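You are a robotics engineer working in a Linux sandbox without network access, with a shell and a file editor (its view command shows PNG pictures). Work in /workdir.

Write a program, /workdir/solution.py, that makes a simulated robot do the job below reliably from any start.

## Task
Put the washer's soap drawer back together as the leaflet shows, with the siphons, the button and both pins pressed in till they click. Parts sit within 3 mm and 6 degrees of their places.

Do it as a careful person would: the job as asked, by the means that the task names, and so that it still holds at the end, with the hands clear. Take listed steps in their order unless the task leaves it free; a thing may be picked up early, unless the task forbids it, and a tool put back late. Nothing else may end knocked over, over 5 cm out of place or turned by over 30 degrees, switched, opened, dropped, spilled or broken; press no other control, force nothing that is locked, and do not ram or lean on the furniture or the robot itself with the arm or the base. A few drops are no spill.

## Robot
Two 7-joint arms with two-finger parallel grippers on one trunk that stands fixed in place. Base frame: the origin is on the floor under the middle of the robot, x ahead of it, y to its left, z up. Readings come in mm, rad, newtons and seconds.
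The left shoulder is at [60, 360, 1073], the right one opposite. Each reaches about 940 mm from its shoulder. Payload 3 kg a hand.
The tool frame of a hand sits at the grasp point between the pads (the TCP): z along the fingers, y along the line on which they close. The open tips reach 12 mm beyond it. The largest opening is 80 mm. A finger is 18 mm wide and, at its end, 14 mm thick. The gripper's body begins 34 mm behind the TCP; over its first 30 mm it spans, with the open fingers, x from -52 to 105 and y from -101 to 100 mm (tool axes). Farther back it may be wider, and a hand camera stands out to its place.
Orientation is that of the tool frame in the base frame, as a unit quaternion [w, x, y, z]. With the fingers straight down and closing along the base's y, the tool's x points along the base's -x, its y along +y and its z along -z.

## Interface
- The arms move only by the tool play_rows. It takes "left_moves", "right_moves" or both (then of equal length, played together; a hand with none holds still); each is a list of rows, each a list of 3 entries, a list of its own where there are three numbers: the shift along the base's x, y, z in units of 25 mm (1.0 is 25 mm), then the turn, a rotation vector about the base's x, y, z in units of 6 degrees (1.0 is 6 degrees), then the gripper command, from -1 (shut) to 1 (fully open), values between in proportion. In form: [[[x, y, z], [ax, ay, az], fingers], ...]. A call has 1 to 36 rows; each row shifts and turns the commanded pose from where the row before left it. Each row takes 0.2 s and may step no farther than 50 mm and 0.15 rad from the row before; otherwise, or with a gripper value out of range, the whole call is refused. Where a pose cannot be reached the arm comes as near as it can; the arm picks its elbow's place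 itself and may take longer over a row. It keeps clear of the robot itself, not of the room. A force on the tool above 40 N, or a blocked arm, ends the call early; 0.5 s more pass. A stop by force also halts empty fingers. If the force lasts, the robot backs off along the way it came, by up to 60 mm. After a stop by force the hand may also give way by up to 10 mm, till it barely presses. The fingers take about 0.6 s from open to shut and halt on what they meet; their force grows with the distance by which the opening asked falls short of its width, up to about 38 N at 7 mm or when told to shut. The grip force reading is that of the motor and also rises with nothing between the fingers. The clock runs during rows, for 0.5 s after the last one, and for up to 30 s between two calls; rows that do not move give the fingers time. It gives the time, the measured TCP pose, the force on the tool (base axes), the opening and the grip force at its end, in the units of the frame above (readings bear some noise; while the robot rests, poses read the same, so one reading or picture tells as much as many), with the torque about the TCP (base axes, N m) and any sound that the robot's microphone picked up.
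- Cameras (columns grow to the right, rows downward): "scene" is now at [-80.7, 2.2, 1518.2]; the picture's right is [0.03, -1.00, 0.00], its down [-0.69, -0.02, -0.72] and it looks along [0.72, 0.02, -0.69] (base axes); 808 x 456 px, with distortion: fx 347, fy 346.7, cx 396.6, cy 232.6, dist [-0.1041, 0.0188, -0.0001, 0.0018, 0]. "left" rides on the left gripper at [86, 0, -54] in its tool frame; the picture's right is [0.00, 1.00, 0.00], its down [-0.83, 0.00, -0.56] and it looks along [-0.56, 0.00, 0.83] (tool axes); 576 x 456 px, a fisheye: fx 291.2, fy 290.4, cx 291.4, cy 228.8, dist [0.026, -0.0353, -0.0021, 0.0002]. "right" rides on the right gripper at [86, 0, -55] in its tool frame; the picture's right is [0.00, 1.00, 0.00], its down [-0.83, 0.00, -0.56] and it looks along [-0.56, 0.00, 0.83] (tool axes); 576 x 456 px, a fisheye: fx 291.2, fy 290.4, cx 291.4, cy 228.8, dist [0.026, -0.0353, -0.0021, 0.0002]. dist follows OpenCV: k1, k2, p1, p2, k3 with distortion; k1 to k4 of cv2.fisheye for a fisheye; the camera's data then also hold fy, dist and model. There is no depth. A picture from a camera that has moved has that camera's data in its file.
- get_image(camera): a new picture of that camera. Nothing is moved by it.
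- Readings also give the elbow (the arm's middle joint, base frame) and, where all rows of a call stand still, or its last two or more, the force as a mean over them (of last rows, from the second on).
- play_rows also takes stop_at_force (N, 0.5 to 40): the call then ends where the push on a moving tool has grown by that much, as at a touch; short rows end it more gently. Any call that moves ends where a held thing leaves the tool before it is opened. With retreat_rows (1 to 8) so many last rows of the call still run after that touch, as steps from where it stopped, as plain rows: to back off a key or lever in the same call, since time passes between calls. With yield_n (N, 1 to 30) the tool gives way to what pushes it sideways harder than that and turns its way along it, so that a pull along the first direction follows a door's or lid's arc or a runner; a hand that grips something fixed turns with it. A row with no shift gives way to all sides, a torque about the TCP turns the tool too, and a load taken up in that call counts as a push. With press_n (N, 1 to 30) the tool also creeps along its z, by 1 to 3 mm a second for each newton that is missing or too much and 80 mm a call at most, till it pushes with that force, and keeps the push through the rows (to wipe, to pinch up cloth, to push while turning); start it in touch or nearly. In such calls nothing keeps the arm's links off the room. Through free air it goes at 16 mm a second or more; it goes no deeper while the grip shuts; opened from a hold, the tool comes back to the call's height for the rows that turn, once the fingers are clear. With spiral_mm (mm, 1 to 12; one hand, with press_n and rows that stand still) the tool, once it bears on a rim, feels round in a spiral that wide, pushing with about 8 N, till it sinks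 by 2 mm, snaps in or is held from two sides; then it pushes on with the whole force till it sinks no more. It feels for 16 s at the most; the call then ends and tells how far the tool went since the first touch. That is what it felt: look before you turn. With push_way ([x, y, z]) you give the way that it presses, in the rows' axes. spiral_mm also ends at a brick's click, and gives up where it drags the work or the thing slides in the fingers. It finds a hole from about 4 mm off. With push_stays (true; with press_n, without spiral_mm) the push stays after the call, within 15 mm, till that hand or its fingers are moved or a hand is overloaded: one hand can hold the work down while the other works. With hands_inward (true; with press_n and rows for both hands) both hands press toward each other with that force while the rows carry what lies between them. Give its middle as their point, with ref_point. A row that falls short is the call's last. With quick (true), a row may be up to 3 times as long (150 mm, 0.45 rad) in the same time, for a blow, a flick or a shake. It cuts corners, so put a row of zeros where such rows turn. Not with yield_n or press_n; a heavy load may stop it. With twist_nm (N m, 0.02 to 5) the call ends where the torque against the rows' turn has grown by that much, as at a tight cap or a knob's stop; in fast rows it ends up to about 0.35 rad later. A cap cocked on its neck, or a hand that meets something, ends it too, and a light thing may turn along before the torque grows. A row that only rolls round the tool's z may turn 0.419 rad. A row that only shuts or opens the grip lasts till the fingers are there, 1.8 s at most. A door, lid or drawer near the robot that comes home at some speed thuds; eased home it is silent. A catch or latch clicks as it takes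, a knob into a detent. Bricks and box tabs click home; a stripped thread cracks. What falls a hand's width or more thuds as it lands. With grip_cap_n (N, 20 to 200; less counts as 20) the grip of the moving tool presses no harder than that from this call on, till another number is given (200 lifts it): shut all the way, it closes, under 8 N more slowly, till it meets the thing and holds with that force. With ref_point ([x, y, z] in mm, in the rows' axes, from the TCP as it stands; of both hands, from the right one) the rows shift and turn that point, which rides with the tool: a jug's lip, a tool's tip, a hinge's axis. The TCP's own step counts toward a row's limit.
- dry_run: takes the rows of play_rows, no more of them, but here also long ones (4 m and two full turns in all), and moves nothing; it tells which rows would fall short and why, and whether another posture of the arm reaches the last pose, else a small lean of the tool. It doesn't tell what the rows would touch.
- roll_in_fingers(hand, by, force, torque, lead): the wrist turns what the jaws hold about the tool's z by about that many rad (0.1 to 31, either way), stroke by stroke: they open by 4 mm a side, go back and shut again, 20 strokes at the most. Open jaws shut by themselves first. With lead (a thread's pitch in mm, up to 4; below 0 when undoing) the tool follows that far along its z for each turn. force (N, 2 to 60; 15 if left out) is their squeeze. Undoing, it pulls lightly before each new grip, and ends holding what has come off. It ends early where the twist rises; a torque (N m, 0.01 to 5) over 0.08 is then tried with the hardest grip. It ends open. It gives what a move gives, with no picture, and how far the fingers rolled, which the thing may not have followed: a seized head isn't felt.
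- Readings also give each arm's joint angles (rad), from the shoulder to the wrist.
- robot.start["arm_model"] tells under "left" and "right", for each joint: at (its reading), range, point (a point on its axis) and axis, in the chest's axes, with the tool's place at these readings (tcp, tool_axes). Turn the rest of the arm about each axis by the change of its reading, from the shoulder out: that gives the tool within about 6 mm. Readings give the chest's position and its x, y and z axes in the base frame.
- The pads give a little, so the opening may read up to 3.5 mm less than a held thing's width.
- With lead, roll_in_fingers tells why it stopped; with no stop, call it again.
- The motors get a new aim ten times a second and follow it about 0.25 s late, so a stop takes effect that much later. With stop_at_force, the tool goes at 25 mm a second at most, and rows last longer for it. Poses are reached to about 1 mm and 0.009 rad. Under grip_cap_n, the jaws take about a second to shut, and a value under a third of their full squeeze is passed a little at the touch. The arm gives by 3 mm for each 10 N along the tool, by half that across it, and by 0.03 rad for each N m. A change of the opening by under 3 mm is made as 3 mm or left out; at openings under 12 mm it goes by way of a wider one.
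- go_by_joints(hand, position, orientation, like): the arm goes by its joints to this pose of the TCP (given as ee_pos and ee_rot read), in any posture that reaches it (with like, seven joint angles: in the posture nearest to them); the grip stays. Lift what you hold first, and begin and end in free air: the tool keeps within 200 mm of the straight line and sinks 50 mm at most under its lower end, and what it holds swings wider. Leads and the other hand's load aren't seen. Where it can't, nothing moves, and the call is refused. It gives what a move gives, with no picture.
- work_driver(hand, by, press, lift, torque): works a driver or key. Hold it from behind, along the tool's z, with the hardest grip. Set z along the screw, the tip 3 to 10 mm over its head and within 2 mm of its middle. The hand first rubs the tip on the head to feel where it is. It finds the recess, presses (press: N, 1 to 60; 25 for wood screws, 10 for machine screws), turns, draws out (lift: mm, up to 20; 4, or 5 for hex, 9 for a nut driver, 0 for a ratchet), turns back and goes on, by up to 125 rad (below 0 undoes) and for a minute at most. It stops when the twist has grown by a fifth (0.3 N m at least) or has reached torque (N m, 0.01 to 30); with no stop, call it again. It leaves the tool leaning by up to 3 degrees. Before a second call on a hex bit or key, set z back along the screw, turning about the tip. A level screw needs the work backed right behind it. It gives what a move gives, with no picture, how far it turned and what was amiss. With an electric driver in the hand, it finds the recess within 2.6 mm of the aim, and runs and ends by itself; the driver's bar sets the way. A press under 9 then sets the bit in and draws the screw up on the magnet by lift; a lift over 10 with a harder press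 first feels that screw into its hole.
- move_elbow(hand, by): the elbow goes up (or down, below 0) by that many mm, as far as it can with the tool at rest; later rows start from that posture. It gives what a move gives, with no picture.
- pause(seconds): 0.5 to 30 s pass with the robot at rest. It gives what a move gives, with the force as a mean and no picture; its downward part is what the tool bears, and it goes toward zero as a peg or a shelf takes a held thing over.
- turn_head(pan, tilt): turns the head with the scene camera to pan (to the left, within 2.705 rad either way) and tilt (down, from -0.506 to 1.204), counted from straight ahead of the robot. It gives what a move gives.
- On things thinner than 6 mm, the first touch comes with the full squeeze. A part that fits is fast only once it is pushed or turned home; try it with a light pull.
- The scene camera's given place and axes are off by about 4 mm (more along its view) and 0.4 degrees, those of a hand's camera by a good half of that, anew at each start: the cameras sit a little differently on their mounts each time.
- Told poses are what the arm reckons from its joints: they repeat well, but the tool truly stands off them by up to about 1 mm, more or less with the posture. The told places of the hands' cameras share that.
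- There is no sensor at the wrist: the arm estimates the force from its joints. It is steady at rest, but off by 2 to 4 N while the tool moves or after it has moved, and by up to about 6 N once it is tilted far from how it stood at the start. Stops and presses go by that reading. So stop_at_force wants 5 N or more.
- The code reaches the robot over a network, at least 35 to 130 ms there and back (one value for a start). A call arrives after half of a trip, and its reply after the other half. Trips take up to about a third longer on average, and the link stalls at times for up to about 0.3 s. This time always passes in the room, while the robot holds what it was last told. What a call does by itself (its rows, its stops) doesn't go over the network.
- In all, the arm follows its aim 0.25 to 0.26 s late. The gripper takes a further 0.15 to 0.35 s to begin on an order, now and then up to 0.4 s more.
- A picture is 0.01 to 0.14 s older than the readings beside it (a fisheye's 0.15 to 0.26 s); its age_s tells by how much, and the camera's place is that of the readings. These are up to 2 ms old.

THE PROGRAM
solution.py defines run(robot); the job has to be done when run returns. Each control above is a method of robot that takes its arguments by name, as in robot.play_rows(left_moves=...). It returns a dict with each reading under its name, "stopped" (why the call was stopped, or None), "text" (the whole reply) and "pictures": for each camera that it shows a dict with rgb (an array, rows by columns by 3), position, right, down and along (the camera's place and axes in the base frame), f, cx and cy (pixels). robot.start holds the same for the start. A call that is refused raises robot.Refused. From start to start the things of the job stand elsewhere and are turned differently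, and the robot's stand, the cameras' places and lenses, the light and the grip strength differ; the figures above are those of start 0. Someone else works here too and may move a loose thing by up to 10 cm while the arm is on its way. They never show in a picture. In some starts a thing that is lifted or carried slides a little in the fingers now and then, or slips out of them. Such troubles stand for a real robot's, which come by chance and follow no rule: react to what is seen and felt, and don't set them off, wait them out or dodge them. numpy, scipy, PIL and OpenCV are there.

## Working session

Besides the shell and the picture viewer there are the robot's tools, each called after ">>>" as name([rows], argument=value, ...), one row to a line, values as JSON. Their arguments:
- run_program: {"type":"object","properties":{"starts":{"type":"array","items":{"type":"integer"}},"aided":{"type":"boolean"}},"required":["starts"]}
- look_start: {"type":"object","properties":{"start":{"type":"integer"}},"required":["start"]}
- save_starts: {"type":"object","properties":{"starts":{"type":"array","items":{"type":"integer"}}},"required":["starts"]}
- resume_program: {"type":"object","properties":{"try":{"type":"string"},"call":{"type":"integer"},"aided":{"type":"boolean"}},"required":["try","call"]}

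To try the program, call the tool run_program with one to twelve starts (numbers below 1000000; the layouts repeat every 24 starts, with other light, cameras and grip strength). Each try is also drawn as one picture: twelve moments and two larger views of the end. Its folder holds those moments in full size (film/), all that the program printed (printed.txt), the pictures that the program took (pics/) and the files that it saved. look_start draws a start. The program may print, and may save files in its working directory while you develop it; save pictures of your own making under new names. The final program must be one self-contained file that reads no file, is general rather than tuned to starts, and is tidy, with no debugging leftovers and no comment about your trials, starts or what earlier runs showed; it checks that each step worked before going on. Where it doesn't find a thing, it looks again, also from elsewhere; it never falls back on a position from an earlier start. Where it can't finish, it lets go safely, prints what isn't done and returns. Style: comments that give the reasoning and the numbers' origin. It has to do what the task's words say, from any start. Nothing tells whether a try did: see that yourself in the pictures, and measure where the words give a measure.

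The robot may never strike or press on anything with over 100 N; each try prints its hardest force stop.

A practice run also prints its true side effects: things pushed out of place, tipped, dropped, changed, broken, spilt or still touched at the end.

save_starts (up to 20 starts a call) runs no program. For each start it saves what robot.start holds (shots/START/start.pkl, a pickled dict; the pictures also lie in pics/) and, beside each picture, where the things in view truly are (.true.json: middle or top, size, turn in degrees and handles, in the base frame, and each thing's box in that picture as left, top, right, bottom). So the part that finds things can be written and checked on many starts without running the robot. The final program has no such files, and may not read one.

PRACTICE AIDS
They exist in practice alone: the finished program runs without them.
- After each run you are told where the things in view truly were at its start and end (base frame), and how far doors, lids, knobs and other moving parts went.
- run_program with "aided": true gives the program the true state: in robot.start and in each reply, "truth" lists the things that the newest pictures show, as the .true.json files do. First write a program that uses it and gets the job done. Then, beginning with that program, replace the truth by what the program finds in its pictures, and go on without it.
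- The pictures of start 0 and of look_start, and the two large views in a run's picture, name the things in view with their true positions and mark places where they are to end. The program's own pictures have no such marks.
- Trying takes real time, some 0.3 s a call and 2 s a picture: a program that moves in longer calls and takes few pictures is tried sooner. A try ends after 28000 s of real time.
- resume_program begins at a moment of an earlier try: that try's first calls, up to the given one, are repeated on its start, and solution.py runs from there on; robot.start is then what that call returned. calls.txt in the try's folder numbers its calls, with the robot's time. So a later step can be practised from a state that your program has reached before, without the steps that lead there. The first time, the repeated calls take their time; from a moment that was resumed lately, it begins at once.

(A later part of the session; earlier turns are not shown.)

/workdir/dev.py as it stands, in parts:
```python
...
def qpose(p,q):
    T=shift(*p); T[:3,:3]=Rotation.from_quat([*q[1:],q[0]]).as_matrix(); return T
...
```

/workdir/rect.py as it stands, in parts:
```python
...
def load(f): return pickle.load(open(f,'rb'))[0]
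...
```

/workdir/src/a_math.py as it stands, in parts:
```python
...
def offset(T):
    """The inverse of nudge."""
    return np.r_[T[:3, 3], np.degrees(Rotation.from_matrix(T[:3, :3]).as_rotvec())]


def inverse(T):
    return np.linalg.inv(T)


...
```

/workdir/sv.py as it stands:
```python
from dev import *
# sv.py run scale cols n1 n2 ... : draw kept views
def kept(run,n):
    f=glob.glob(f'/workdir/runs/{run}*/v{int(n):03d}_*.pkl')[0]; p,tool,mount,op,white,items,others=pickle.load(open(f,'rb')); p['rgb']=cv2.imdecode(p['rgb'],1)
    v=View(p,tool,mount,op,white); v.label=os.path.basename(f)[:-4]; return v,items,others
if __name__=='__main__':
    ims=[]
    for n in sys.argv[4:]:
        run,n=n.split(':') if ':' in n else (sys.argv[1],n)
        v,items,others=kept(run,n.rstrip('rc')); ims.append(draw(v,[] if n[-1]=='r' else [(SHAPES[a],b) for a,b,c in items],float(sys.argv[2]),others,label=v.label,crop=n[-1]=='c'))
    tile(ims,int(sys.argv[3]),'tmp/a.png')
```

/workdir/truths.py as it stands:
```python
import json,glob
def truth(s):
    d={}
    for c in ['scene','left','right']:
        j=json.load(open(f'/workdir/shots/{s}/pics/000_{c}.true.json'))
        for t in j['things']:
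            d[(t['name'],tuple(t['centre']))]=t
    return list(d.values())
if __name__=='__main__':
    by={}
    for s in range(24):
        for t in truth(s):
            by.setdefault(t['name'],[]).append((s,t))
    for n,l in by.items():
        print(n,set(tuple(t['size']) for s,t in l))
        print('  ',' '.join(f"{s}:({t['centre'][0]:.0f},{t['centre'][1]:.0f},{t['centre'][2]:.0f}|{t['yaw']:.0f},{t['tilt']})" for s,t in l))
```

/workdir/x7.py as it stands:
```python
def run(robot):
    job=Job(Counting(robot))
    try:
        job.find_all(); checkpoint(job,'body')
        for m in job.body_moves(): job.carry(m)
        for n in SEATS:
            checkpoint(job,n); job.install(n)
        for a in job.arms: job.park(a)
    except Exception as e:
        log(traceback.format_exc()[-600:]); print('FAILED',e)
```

```bash
cd /workdir; sed -n '6,32p' runs/013_start35/log.txt | cut -c1-200; echo; grep -v -e "^\[.*miss" runs/013_start8/log.txt | cut -c1-190 | head -120
```

```text
[32] locate body v003 0.97/454 [-0.5 -0.5 -1.8  0.   0.  -0.3]
[32] == checkpoint divider
[34] locate divider v004 0.98/85 [-1.8  1.3 -0.5  0.   1.6 -0.2]
[37] grasp divider 43.0 44.0
[40] load divider v005 0.94/158 [-0.3 -0.   7.3  0.1  2.   0. ] 42.8
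[40] locate body v006 1.00/275 [-0.4 -0.2 -2.1  0.   0.   0.1]
[40] miss [ 1.  -0.5 15.   0.1 -1.9 -0.1]
[42] load divider v007 0.91/161 [-0.2  0.   0.2  0.   0.  -0.1] 42.8
[42] locate body v008 0.98/283 [ 0.7 -0.1 -2.1  0.   0.  -0. ]
[42] miss [-1.7  0.4 -0.6  0.  -0.2  0.2]
[44] load divider v009 0.93/161 [-0.  0.  0.  0. -0.  0.] 42.8
[44] locate body v010 0.98/288 [-0.2 -0.1 -2.   0.   0.  -0. ]
[44] miss [ 0.7 -0.1  0.4  0.  -0.2 -0.4]
[46] down [-1.7  0.3 54.9 -0.   0.2 -0.2] F [-0.7  3.5  1.5] 42.8
[47] down [-1.  -0.1 44.9 -0.1  0.  -0.2] F [0.5 1.5 2.3] 42.8
[48] down [-0.4  0.8  3.  -0.1 -0.1  0.4] F [-0.4  1.3  1.7] 42.8
[49] down [ 0.2  0.3  1.9 -0.3 -0.1 -0.2] F [0.2 1.8 6.5] 42.8
[52] SEATED divider v011 0.54/111 [-0.1 -3.4 -3.3 -0.7  0.   0.2]
[52] == checkpoint gate
[54] locate gate v012 1.00/87 [-1.5 -0.4 -0.7  0.1  0.5  0.2]
[57] grasp gate 31.2 32.0
[59]    >> stopped in row 8 (left hand): the held thing left the tool; the commanded pose is now the measured one
[59] travel left 872 14.0 3.2
[59] solution.py", line 1232, in install
    return self.seat(way.taker or way.arm)
           ~~~~~~~~~^^^^^^^^^^^^^^^^^^^^^^
  File "solution.py", line 1197, in seat

[20] == checkpoint body
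[20] == checkpoint divider
[22] locate divider v001 0.98/90 [ 1.9 -1.  -0.8 -0.  -1.4  0.1]
[25] grasp divider 42.9 44.0
[28] load divider v002 0.98/156 [-0.3  0.  -0.2  0.   1.9 -0.3] 42.9
[28] locate body v003 0.97/249 [-0.1 -0.5 -1.7  0.   0.   0. ]
[30] load divider v004 0.99/156 [-0.  -0.   0.  -0.1 -0.  -0.1] 42.9
[30] locate body v005 0.98/281 [-0.1  0.1 -2.1  0.   0.   0. ]
[32] down [-2.   0.1 55.3 -0.   0.1  0.1] F [-0.1 -0.5 -1. ] 42.9
[33] down [-1.1  0.5 44.1 -0.1  0.3  0.1] F [-0.2 -0.5  0.6] 42.9
[34] down [ 0.2 -0.4  3.6 -0.  -0.2 -0. ] F [-0.1 -1.7  1.1] 42.9
[35]    >> stopped in row 4 (left hand): the force on the tool changed by as much as was asked; the commanded pose now lies on the row's line, as far along as the tool got
[35] down [-0.6  0.7  2.  -0.  -0.2 -0. ] F [-0.7 -0.6  1.1] 42.9
[38] SEATED divider v006 0.88/123 [ 0.6  2.8 -0.5  1.6 -0.   0.8]
[38] == checkpoint gate
[40] locate gate v007 1.00/91 [ 0.9 -0.8 -1.1 -0.  -0.3  0.3]
[43] grasp gate 31.1 32.0
[46] load gate v008 0.97/148 [-0.6 -0.   0.7 -0.   1.  -0. ] 31.1
[46] locate body v009 0.97/281 [ 0.4 -0.2 -2.3  0.   0.  -0.1]
[48] load gate v010 0.97/148 [-0.2 -0.   0.1 -0.1  0.1 -0.1] 31.1
[48] locate body v011 0.98/301 [-0.1 -0.2 -2.   0.   0.  -0. ]
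[50] down [-0.5 -0.4 55.2  0.1  0.2  0.1] F [-0.4 -2.1  0.5] 31.1
[51] down [-1.5 -0.3 45.   0.1  0.2 -0.3] F [-0.1 -0.9  0.3] 31.1
[52] down [ 0.5 -0.4  2.6  0.1 -0.4  0.1] F [ 0.  -1.1 -0.4] 31.1
[53] down [ 0.1 -0.1  1.6  0.1  0.2  0.1] F [ 0.1 -0.3  3.5] 31.1
[56] SEATED gate v012 0.98/102 [-0.6 -0.3 -0.3  0.1 -0.   0.4]
[56] == checkpoint strainer
[58] locate strainer v013 0.98/89 [ 0.9 -0.8 -0.8 -0.  -0.4 -0.3]
[61] grasp strainer 25.2 26.0
[64] load strainer v014 0.81/150 [-1.6 -0.   4.7  0.2  1.4 -0.1] 24.8
[64] locate body v015 0.97/269 [ 0.9 -0.  -2.3  0.   0.  -0. ]
[66] load strainer v016 0.64/148 [ 0.1 -0.   0.7 -0.1 -0.6  0.2] 24.8
[66] locate body v017 0.98/282 [ 0.2  0.1 -2.1  0.   0.   0.2]
[68] down [-1.3  0.2 54.8 -0.1  0.   0.1] F [ 1.  -0.6  0.8] 24.8
[69] down [-0.5  0.4 45.5 -0.1  0.   0. ] F [-0.7 -1.3 -0.1] 24.8
[70] down [ 0.7  0.3  2.3  0.2  0.  -0.4] F [ 0.2 -1.1  0.8] 24.8
[71] down [-0.2 -0.   1.6 -0.   0.1  0. ] F [-0.8  0.2  5.4] 24.8
[74] SEATED strainer v018 0.18/94 [-0.1  0.2 -0.   0.1 -0.5 -0.5]
[74] == checkpoint bleach cup
[76] locate bleach cup v019 0.71/184 [-0.3  3.1 -1.9  0.   0.  -0.4]
[79] grasp bleach cup 8.9 10
[82] load bleach cup v020 0.64/183 [-0.1  0.1 -1.2 -0.2  1.2  0.3] 8.9
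[82] locate body v021 0.96/382 [ 1.6  0.7 -2.2  0.   0.   0.2]
[84] load bleach cup v022 0.47/183 [-0.  -0.1  0.1  0.7 -0.1  0.5] 8.9
[84] locate body v023 0.86/369 [-0.2 -0.2 -1.7  0.   0.   0.1]
[86] down [-1.7  1.3 54.8  0.   0.2  0.3] F [ 0.1 -1.8  0.2] 8.9
[87] down [-1.2  0.6 45.2  0.2  0.  -0.4] F [-0.1 -1.2  0.4] 8.9
[88] down [ 0.1 -0.2  3.1  0.1  0.1  0.3] F [ 0.1 -0.7  1.2] 8.9
[89] down [-0.1  0.6  1.5  0.  -0.1 -0.3] F [-0.4 -0.6  5. ] 8.9
[92] SEATED bleach cup v024 0.60/25 [ 0.2 -0.3 -0.9 -0.2 -0.1 -0.7]
[92] == checkpoint softener cup
[94] locate softener cup v025 0.57/185 [ 0.1  1.8 -1.3  0.   0.  -0.4]
[97] grasp softener cup 8.9 10
[100] load softener cup v026 0.52/183 [-0.3 -0.  -0.6 -0.5  0.  -0.3] 8.9
[100] locate body v027 0.97/368 [ 0.4 -2.2 -2.   0.   0.  -0.1]
[102] load softener cup v028 0.37/183 [-0.2 -0.   0.1 -0.   0.4 -0.2] 8.9
[102] locate body v029 0.89/342 [-0.6 -0.3 -2.   0.   0.   0. ]
[104] down [ 0.2 -1.2 55.1  0.2  0.3  0.3] F [ 0.4 -1.   0.7] 8.9
[105]    >> stopped in row 7 (left hand): the force on the tool changed by as much as was asked; the commanded pose now lies on the row's line, as far along as the tool got
[105] down [-0.4 -0.1 51.4 -0.5  0.4  0.2] F [ 0.1 -0.9  0.1] 8.9
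[108] SEATED softener cup v030 0.08/25 [-0.3 -0.   0.1 -0.  -0.2 -0.1]
[108] == checkpoint bleach siphon
[110] locate bleach siphon v031 0.91/110 [ 0.8  1.   1.2  0.6 -0.  -0. ]
[113] grasp bleach siphon 16.6 18.0
[116] load bleach siphon v032 0.81/73 [ 0.7  0.1  1.3 -0.   6.9  0.2] 16.6
[119] grasp bleach siphon 21.1 23.0
[124] load bleach siphon v033 0.80/92 [-0.1 -0.  -1.9  0.1 -0.5 -0. ] 21.1
[124] locate body v034 0.76/335 [ 0.5 -0.3 -2.   0.   0.  -0.3]
[126] load bleach siphon v035 0.50/92 [-0.1 -0.   0.3 -0.  -1.2 -0. ] 21.1
[126] locate body v036 0.70/341 [ 0.  -0.2 -1.8  0.   0.  -0.1]
[128] down [ 1.1  0.6 35.2  0.2  0.4  0.3] F [-0.6 -1.2  0. ] 21.1
[129] down [ 0.8  0.2 26.8 -0.1  0.  -0.1] F [0.8 0.  1.8] 21.1
[130]    >> stopped in row 3 (right hand): the force on the tool changed by as much as was asked; the commanded pose now lies on the row's line, as far along as the tool got
[130] down [ 0.4 -0.2 26.5 -0.1  0.  -0.1] F [-0.1 -0.7  1.2] 21.1
[131] press [ 0.7 -0.5 26.3 -0.1 -0.1 -0.1] F [-1.4 -0.9  5.8] 21.1
[132] press [ 0.7 -0.8 25.8  0.1 -0.3 -0.1] F [-0.6  0.1  7.7] 21.1
[133] press [ 0.4 -0.9 25.   0.1 -0.5 -0.1] F [-2.4 -1.4 13.1] 21.1
[134] press [ 0.5 -1.2 24.2 -0.1 -0.4 -0.1] F [-4.7 -4.8 18.3] 21.1
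[135] press [ 0.8 -1.7 22.5 -0.1 -0.4 -0.1] F [-4.5 -5.7 20.9] 21.1
[136] press [ 1.4 -1.8 20.5  0.1 -0.6 -0.1] F [-3.8 -7.2 21.8] 21.5
[139] SEATED bleach siphon v037 0.00/38 [ 0. -0. -0.  0.  0.  0.]
[139] == checkpoint softener siphon
[141] locate softener siphon v038 0.99/106 [ 1.1  0.1  1.   0.  -0.  -0. ]
[144] grasp softener siphon 16.6 18.0
[147] load softener siphon v039 0.80/80 [ 0.2  0.1  0.1  0.  -0.1 -0. ] 16.6
[150] grasp softener siphon 21.1 23.0
[155] load softener siphon v040 0.61/95 [-0.1 -0.   1.6 -0.2 -3.6  0. ] 21.1
[155] locate body v041 0.71/409 [-0.2 -6.5 -2.1  0.   0.   3. ]
[157] load softener siphon v042 0.51/95 [-0.1 -0.   0.4  0.3 -0.7  0. ] 21.1
[157] locate body v043 0.72/452 [-0.4 -0.4 -2.2  0.   0.  -0.1]
[158]    >> stops so far: 1, the hardest at 42 N | stopped in row 3 (left hand): the force on the tool passed its limit at 42 N (the readings are from after the stop); the commanded pose is 
[159] load softener siphon v044 0.52/93 [-0.1 -0.1 -1.6  0.7 -2.1 -0. ] 21.1
[159] locate body v045 0.74/475 [ 0.5 -1.1 -2.9  0.   0.   0.3]
[160]    >> stops so far: 1, the hardest at 42 N
[161] load softener siphon v046 0.46/91 [-0.   0.1  0.1  0.1 -1.2  0. ] 21.1
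[161] locate body v047 0.76/494 [ 0.   0.4 -2.1  0.   0.   0.1]
[162]    >> stops so far: 2, the hardest at 44 N | stopped in row 3 (left hand): the force on the tool passed its limit at 44 N (the readings are from after the stop); the commanded pose is 
[163]    >> stops so far: 2, the hardest at 44 N | stopped in row 3 (left hand): the force on the tool changed by as much as was asked; the commanded pose now lies on the row's line, as far 
[163] down [ 4.4  2.8 65.5 -0.5 -0.8  0.3] F [ 0.5 -1.1  3. ] 21.5
[164]    >> stops so far: 2, the hardest at 44 N
[164] press [ 4.3  3.4 65.4 -0.  -0.6  0.3] F [-2.2  0.4  9.5] 21.5
[165]    >> stops so far: 2, the hardest at 44 N
[165] press [ 4.   3.2 65.5 -0.3 -0.5  0.2] F [-1.6  1.6 16.1] 21.5
[166]    >> stops so far: 2, the hardest at 44 N
[166] press [ 3.2  2.9 65.5 -0.3 -0.4  0.2] F [-2.5  2.7 21.9] 21.5
[167]    >> stops so far: 2, the hardest at 44 N
[167] press [ 2.2  3.3 65.4 -0.3 -0.5  0.3] F [-3.   1.3 27.1] 21.5
[168]    >> stops so far: 2, the hardest at 44 N
[168] press [ 0.3  3.4 65.3 -0.3 -0.8  0.3] F [-3.8 -0.2 32.8] 21.5
[169]    >> stops so far: 2, the hardest at 44 N
[169] press [-3.1  3.4 64.4 -0.7 -1.1  0.4] F [-0.5 -6.7 33.1] 21.5
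[170]    >> stops so far: 2, the hardest at 44 N
[171]    >> stops so far: 2, the hardest at 44 N
[172] SEATED softener siphon v048 0.00/33 [-0. -0.  0.  0.  0. -0.]
[172] == checkpoint cover
[173]    >> stops so far: 2, the hardest at 44 N
[174] locate cover v049 0.83/552 [ 0.1 -0.7 -0.7  0.   0.  -0.1]
[175]    >> stops so far: 2, the hardest at 44 N
[176]    >> stops so far: 2, the hardest at 44 N
[177]    >> stops so far: 2, the hardest at 44 N
```

```bash
cd /workdir; python sv.py 013_start8 1.1 3 19 22 28 13 16 33; python - <<'E'
from dev import *
for i in range(16):
    p,r=pickle.load(open(f'runs/009_start15/tr{i}.pkl','rb')); T=qpose(r['left_ee_pos'],r['left_ee_rot']); print(offset(inverse(r['aim'])@T).round(1).tolist(),end=' ')
E
grep -h "load body" runs/01[23]*/log.txt
```

```text
[-0.0, -0.1, 0.2, -0.1, -0.2, 0.3] [-0.1, -0.0, 0.0, -0.1, -0.2, 0.3] [0.3, 0.1, 0.0, -0.1, -0.2, 0.3] [-0.4, 0.1, -0.2, -0.1, -0.2, 0.3] [0.1, 0.1, -0.3, -0.1, -0.2, 0.3] [0.2, -0.2, -0.2, -0.1, -0.2, 0.3] [0.2, -0.6, -0.2, -0.1, -0.2, 0.3] [0.3, 0.1, 0.0, -0.1, -0.2, 0.3] [0.0, -0.0, -0.2, -0.1, -0.2, 0.3] [0.1, 0.2, 0.0, -0.1, -0.2, 0.3] [-0.1, 0.3, 0.4, -0.1, -0.2, 0.3] [0.0, 0.3, 0.4, -0.1, -0.2, 0.3] [0.5, 0.0, -0.3, -0.1, -0.2, 0.3] [0.3, -0.0, 0.4, -0.1, -0.2, 0.3] [0.2, 0.2, 0.0, -0.1, -0.2, 0.3] [-0.2, -0.1, 0.1, -0.1, -0.2, 0.3] [28] load body v002 0.81/319 [-1.8  0.  -0.1 -0.  -0.3 -0. ] 58.0
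[28] load body v002 0.87/314 [ 0.4 -0.  -0.2  0.  -0.3  0.1] 58.0
```

View /workdir/tmp/a.png

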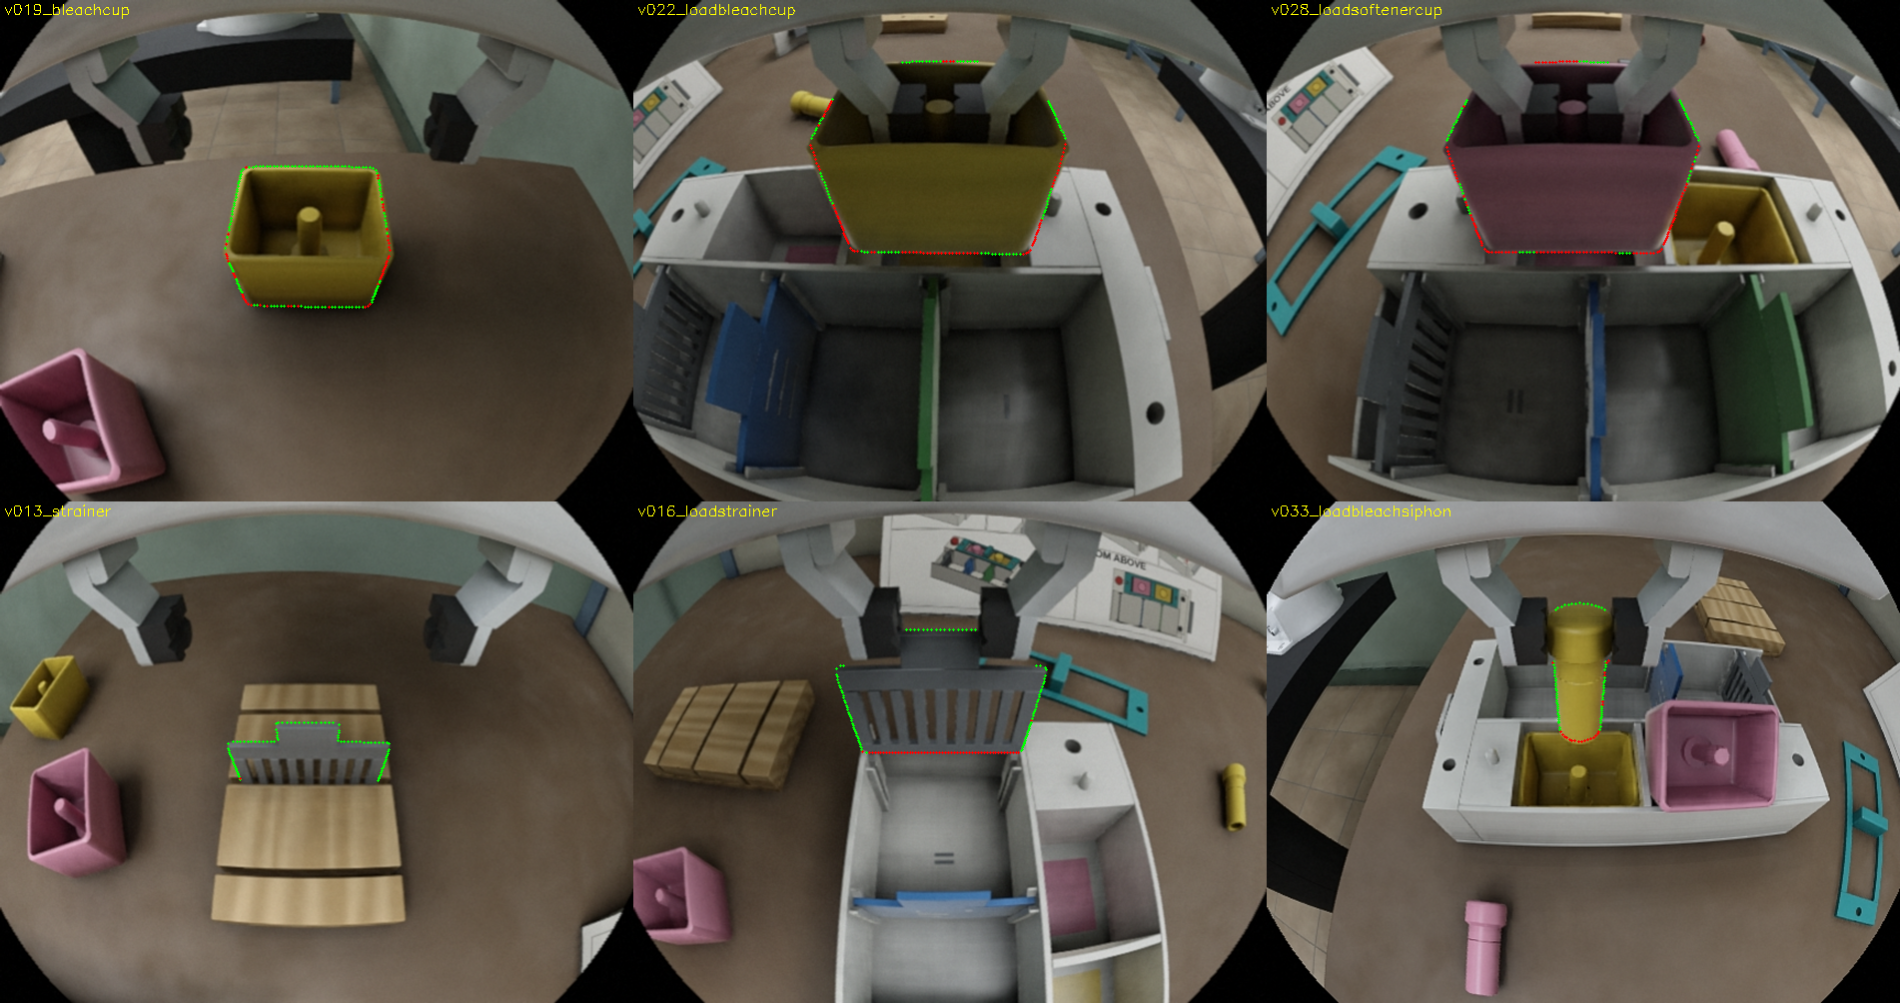

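```bash
cd /workdir && ls && wc -l src/*.py x_common.py x7.py dev.py && cat src/a_math.py src/b_shapes.py
```

```text
all13.sh
all17.sh
base.py
crop.py
dev.py
ex1.py
ex2.py
ex3.py
ex4.py
kin_test.py
mk.sh
pics
rect.py
runs
shots
solution.py
src
start0
sv
sv.py
t1.py
t10.py
t11.py
t12.py
t13.py
t14.py
t15.py
t16.py
t17.py
t18.py
t2.py
t3.py
t4.py
t5.py
t6.py
t7.py
t8.py
t9.py
tmp
truths.py
vw.py
x5.py
x6.py
x7.py
x_common.py
   65 src/a_math.py
  131 src/b_shapes.py
  327 src/c_view.py
  147 src/d_arm.py
  140 src/e_grips.py
  187 src/f_plan.py
  240 src/g_job.py
   33 x_common.py
   10 x7.py
   97 dev.py
 1377 total
import copy
import functools
import itertools
from collections import namedtuple

import cv2
import numpy as np
from scipy.spatial.transform import Rotation

# ------------------------------------------------------------------ geometry
# Lengths are mm, angles degrees unless said otherwise. A pose is a 4 x 4 matrix.

X, Y, Z = np.eye(3)


def unit(v):
    return v / np.maximum(np.linalg.norm(v, axis=-1, keepdims=True), 1e-9)


def dot(a, b):
    return (a * b).sum(-1)


def shift(x=0., y=0., z=0.):
    T = np.eye(4)
    T[:3, 3] = x, y, z
    return T


def turn(axis, degrees):
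    T = np.eye(4)
    T[:3, :3] = Rotation.from_rotvec(np.radians(degrees) * np.asarray(axis)).as_matrix()
    return T


def nudge(d):
    """The pose made of a shift d[:3] and a rotation vector d[3:] in degrees."""
    return shift(*d[:3]) @ turn(np.asarray(d[3:6]), 1.)


def offset(T):
    """The inverse of nudge."""
    return np.r_[T[:3, 3], np.degrees(Rotation.from_matrix(T[:3, :3]).as_rotvec())]


def inverse(T):
    return np.linalg.inv(T)


def apply(T, points):
    return np.asarray(points, float) @ T[:3, :3].T + T[:3, 3]


def heading(v):
    return np.degrees(np.arctan2(v[1], v[0]))


def angle(a, b):
    return np.degrees(np.arccos(np.clip(dot(unit(a), unit(b)), -1, 1)))


def apart(A, B):
    return np.linalg.norm(A[:3, 3] - B[:3, 3])


# -------------------------------------------------------------------- shapes
# The sizes were measured in close pictures of the parts. Each shape has its origin in the
# middle of its underside and z up, as it stands in the finished drawer.

def corners(box, radius=0.):
    """The corners of a box (x0, x1, y0, y1, z0, z1), rounded off with this radius."""
    b = np.reshape(box, (3, 2)).astype(float)
    points = np.array(list(itertools.product(*(b + [radius, -radius]))))
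    if not radius:
        return points
    ways = unit(np.array([w for w in itertools.product((0., 1.), repeat=3) if any(w)]))
    return np.vstack([p + radius * ways * np.sign(p - b.mean(1)) for p in points])


def circle(x, y, z, radius, n=24):
    a = np.arange(n) * 2 * np.pi / n
    return np.c_[x + radius * np.cos(a), y + radius * np.sin(a), np.full(n, float(z))]


def turned(*profile):
    """A convex turned piece from (radius, height) pairs."""
    return np.vstack([circle(0, 0, z, r) for r, z in profile])


def outline(z, *points):
    return np.array([(x, y, z) for x, y in points + points[:1]], float)


def window(x0, x1, y0, y1, z):
    return outline(z, (x0, y0), (x0, y1), (x1, y1), (x1, y0))


def hole(x, y, z, radius):
    return circle(x, y, z, radius, 16)[np.arange(0, -17, -1)]


class Shape:
    """boxes: what it hides and what a hand would hit. pieces: convex point sets that give its
    silhouette. rims: further edges, with the bright or coloured face on their left.
    rests: how it can lie on the bench. repeat: the turn after which it looks the same."""

    def __init__(self, kind, colour, boxes, pieces=None, rims=(), rests=(np.eye(4),), repeat=360):
        self.kind, self.colour, self.rims, self.repeat = kind, colour, rims, repeat
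        self.boxes = np.array(boxes, float).reshape(-1, 3, 2)
        self.pieces = [corners(b) for b in boxes] if pieces is None else pieces
        self.points = np.vstack(self.pieces or rims)
        self.middle = (self.points.min(0) + self.points.max(0)) / 2
        self.radius = np.linalg.norm(self.points - self.middle, axis=1).max()
        self.rests = [self.grounded(R @ shift(*-self.middle), 0) for R in rests]

    def grounded(self, T, level):
        """The pose T raised or lowered till the shape touches that level."""
        return shift(z=level - apply(T, self.points)[:, 2].min()) @ T


def plate_shape(colour, shoulder, tab, top):
    return Shape('plate', colour, [(-1.5, 1.5, -37, 37, 0, shoulder), (-1.5, 1.5, -tab, tab, shoulder, top)],
                 rests=[turn(Y, 90)])


def cup_shape(colour):
    rounded = np.array([np.r_[np.sign(c[:2]) * (27, 21) + c[:2], z]
                        for c in circle(1e-6, 1e-6, 0, 4, 16) for z in (0.3, 43.7)])
    return Shape('cup', colour, [(-31, 31, -25, 25, 0, 44)], [rounded], repeat=180)


def peg_shape(colour, shank, head, lean):
    """shank and head are profiles for turned; lean is how it lies on its side."""
    (r, length), (R, top) = max(shank), (max(head)[0], head[-1][1])
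    return Shape('peg', colour, [(-r, r, -r, r, 0, length), (-R, R, -R, R, length, top)],
                 [turned(*shank, (r, length + 2)), turned(*head)], rests=[turn(Y, lean)])


def siphon_shape(colour):
    return peg_shape(colour, [(8.5, 0), (9, .6), (9, 40)], [(9, 40), (11.5, 42.4), (11.5, 52.6), (10.1, 54)], 86.5)


PIN = peg_shape('black', [(1.7, 0), (3, 2.5), (3, 20)], [(8, 20.1), (8, 31.8), (6.8, 33)], 92)
RIM = 56   # height of the body's top
SHAPES = {
    # An A3 sheet that leans back and faces the robot; only its foot shows against the bench.
    'leaflet': Shape('stand', 'white', [(0, 60, -210, 210, 0, 297)], [],
                     [np.array([(0, 210, 100), (0, 210, 0), (0, -210, 0), (0, -210, 100.)])],
                     [turn(Z, -40) @ turn(Y, 27)], repeat=80),
    'body': Shape(
        'body', 'white', [(-115, 115, -68, 68, 0, RIM), (115, 122, -20, 20, 0, 50)], None,
        [outline(RIM, (115, -68), (115, 68), (-115, 68), (-115, 10), (95, 10), (95, -65), (-115, -65), (-115, -68)),
         window(-64, 0, 13, 65, RIM), window(4, 68, 13, 65, RIM),
         hole(-98.5, 39, RIM, 4.6), hole(105, 42, RIM, 3.7), hole(105, -42, RIM, 3.7)]),
    'front': Shape(
        'front', 'white', [(3, 11, -76, 76, 0, 70), (-25, 3, -54, 54, 56, 60), (11, 25, -46, 46, 22, 40),
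                           (-5, 3, -28, 28, 0, 56)],
        [corners((3, 11, -76, 76, 0, 70), 2.5), corners((-25, 3, -54, 54, 56, 60)), corners((11, 25, -46, 46, 22, 40))],
        [hole(-15.5, 42, 60, 4), hole(-15.5, -42, 60, 4)]),
    'draining block': Shape('stand', 'wood', [(-75, 75, -45, 45, 0, 22)], repeat=180),
    'pin holder': Shape('stand', 'wood', [(-22, 22, -68, 68, 0, 24)], repeat=180),
    'divider': plate_shape('green', 50, 22, 65),
    'gate': plate_shape('blue', 46, 16, 66),
    'strainer': plate_shape('grey', 50, 13, 64),
    'bleach cup': cup_shape('yellow'),
    'softener cup': cup_shape('pink'),
    'cover': Shape(
        'cover', 'teal', [(-86, 86, 20, 27, 0, 3), (-86, 86, -27, -20, 0, 3), (66, 86, -27, 27, 0, 3),
                          (-86, -66, -27, 27, 0, 3), (-6, 6, -20, 20, 0, 18)], None,
        [hole(78, 0, 3, 3.7), hole(-78, 0, 3, 3.7)], repeat=180),
    'bleach siphon': siphon_shape('yellow'),
    'softener siphon': siphon_shape('pink'),
    'button': peg_shape('red', [(2.3, 0), (4, 2.5), (4, 16)], [(11, 16.1), (11, 27.7), (9.7, 29)], 91),
    'first pin': PIN,
    'second pin': PIN,
}


def hand_boxes(opening):
    """The gripper in its tool frame: fingers, body, the box on its back, camera, wrist."""
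    g = opening / 2
    boxes = [(-9, 9, g, g + 14.5, -6, 12), (-10, 10, g + 8, g + 21, -14, -6), (-11, 11, g + 12, g + 27, -34, -14)]
    boxes += [(x0, x1, -y1, -y0, z0, z1) for x0, x1, y0, y1, z0, z1 in boxes]
    return np.array(boxes + [(-23, 23, -101, 101, -50, -34), (-32, 32, -104, 104, -110, -50),
                             (-52, -23, -21, 21, -92, -48), (72, 106, -13, 13, -78, -45),
                             (23, 72, -6, 6, -100, -68), (-55, 55, -55, 55, -250, -100)], float).reshape(-1, 3, 2)


def pad_shape(opening):
    """The edges of the two black finger pads as the hand's own camera sees them."""
    g = opening / 2
    lines = [np.array([(9, g + .5, 9.5), (9, g + 9.3, 9.5), (9, g + 9.3, -5.5)]),
             np.array([(8, g + 8, -5.5), (-9, g + 8, -5.5), (-9, g + 1, -5.5)])]
    return Shape('pads', 'dark', [], [], [l[::-1] for l in lines] + [l * [1, -1, 1] for l in lines])
```

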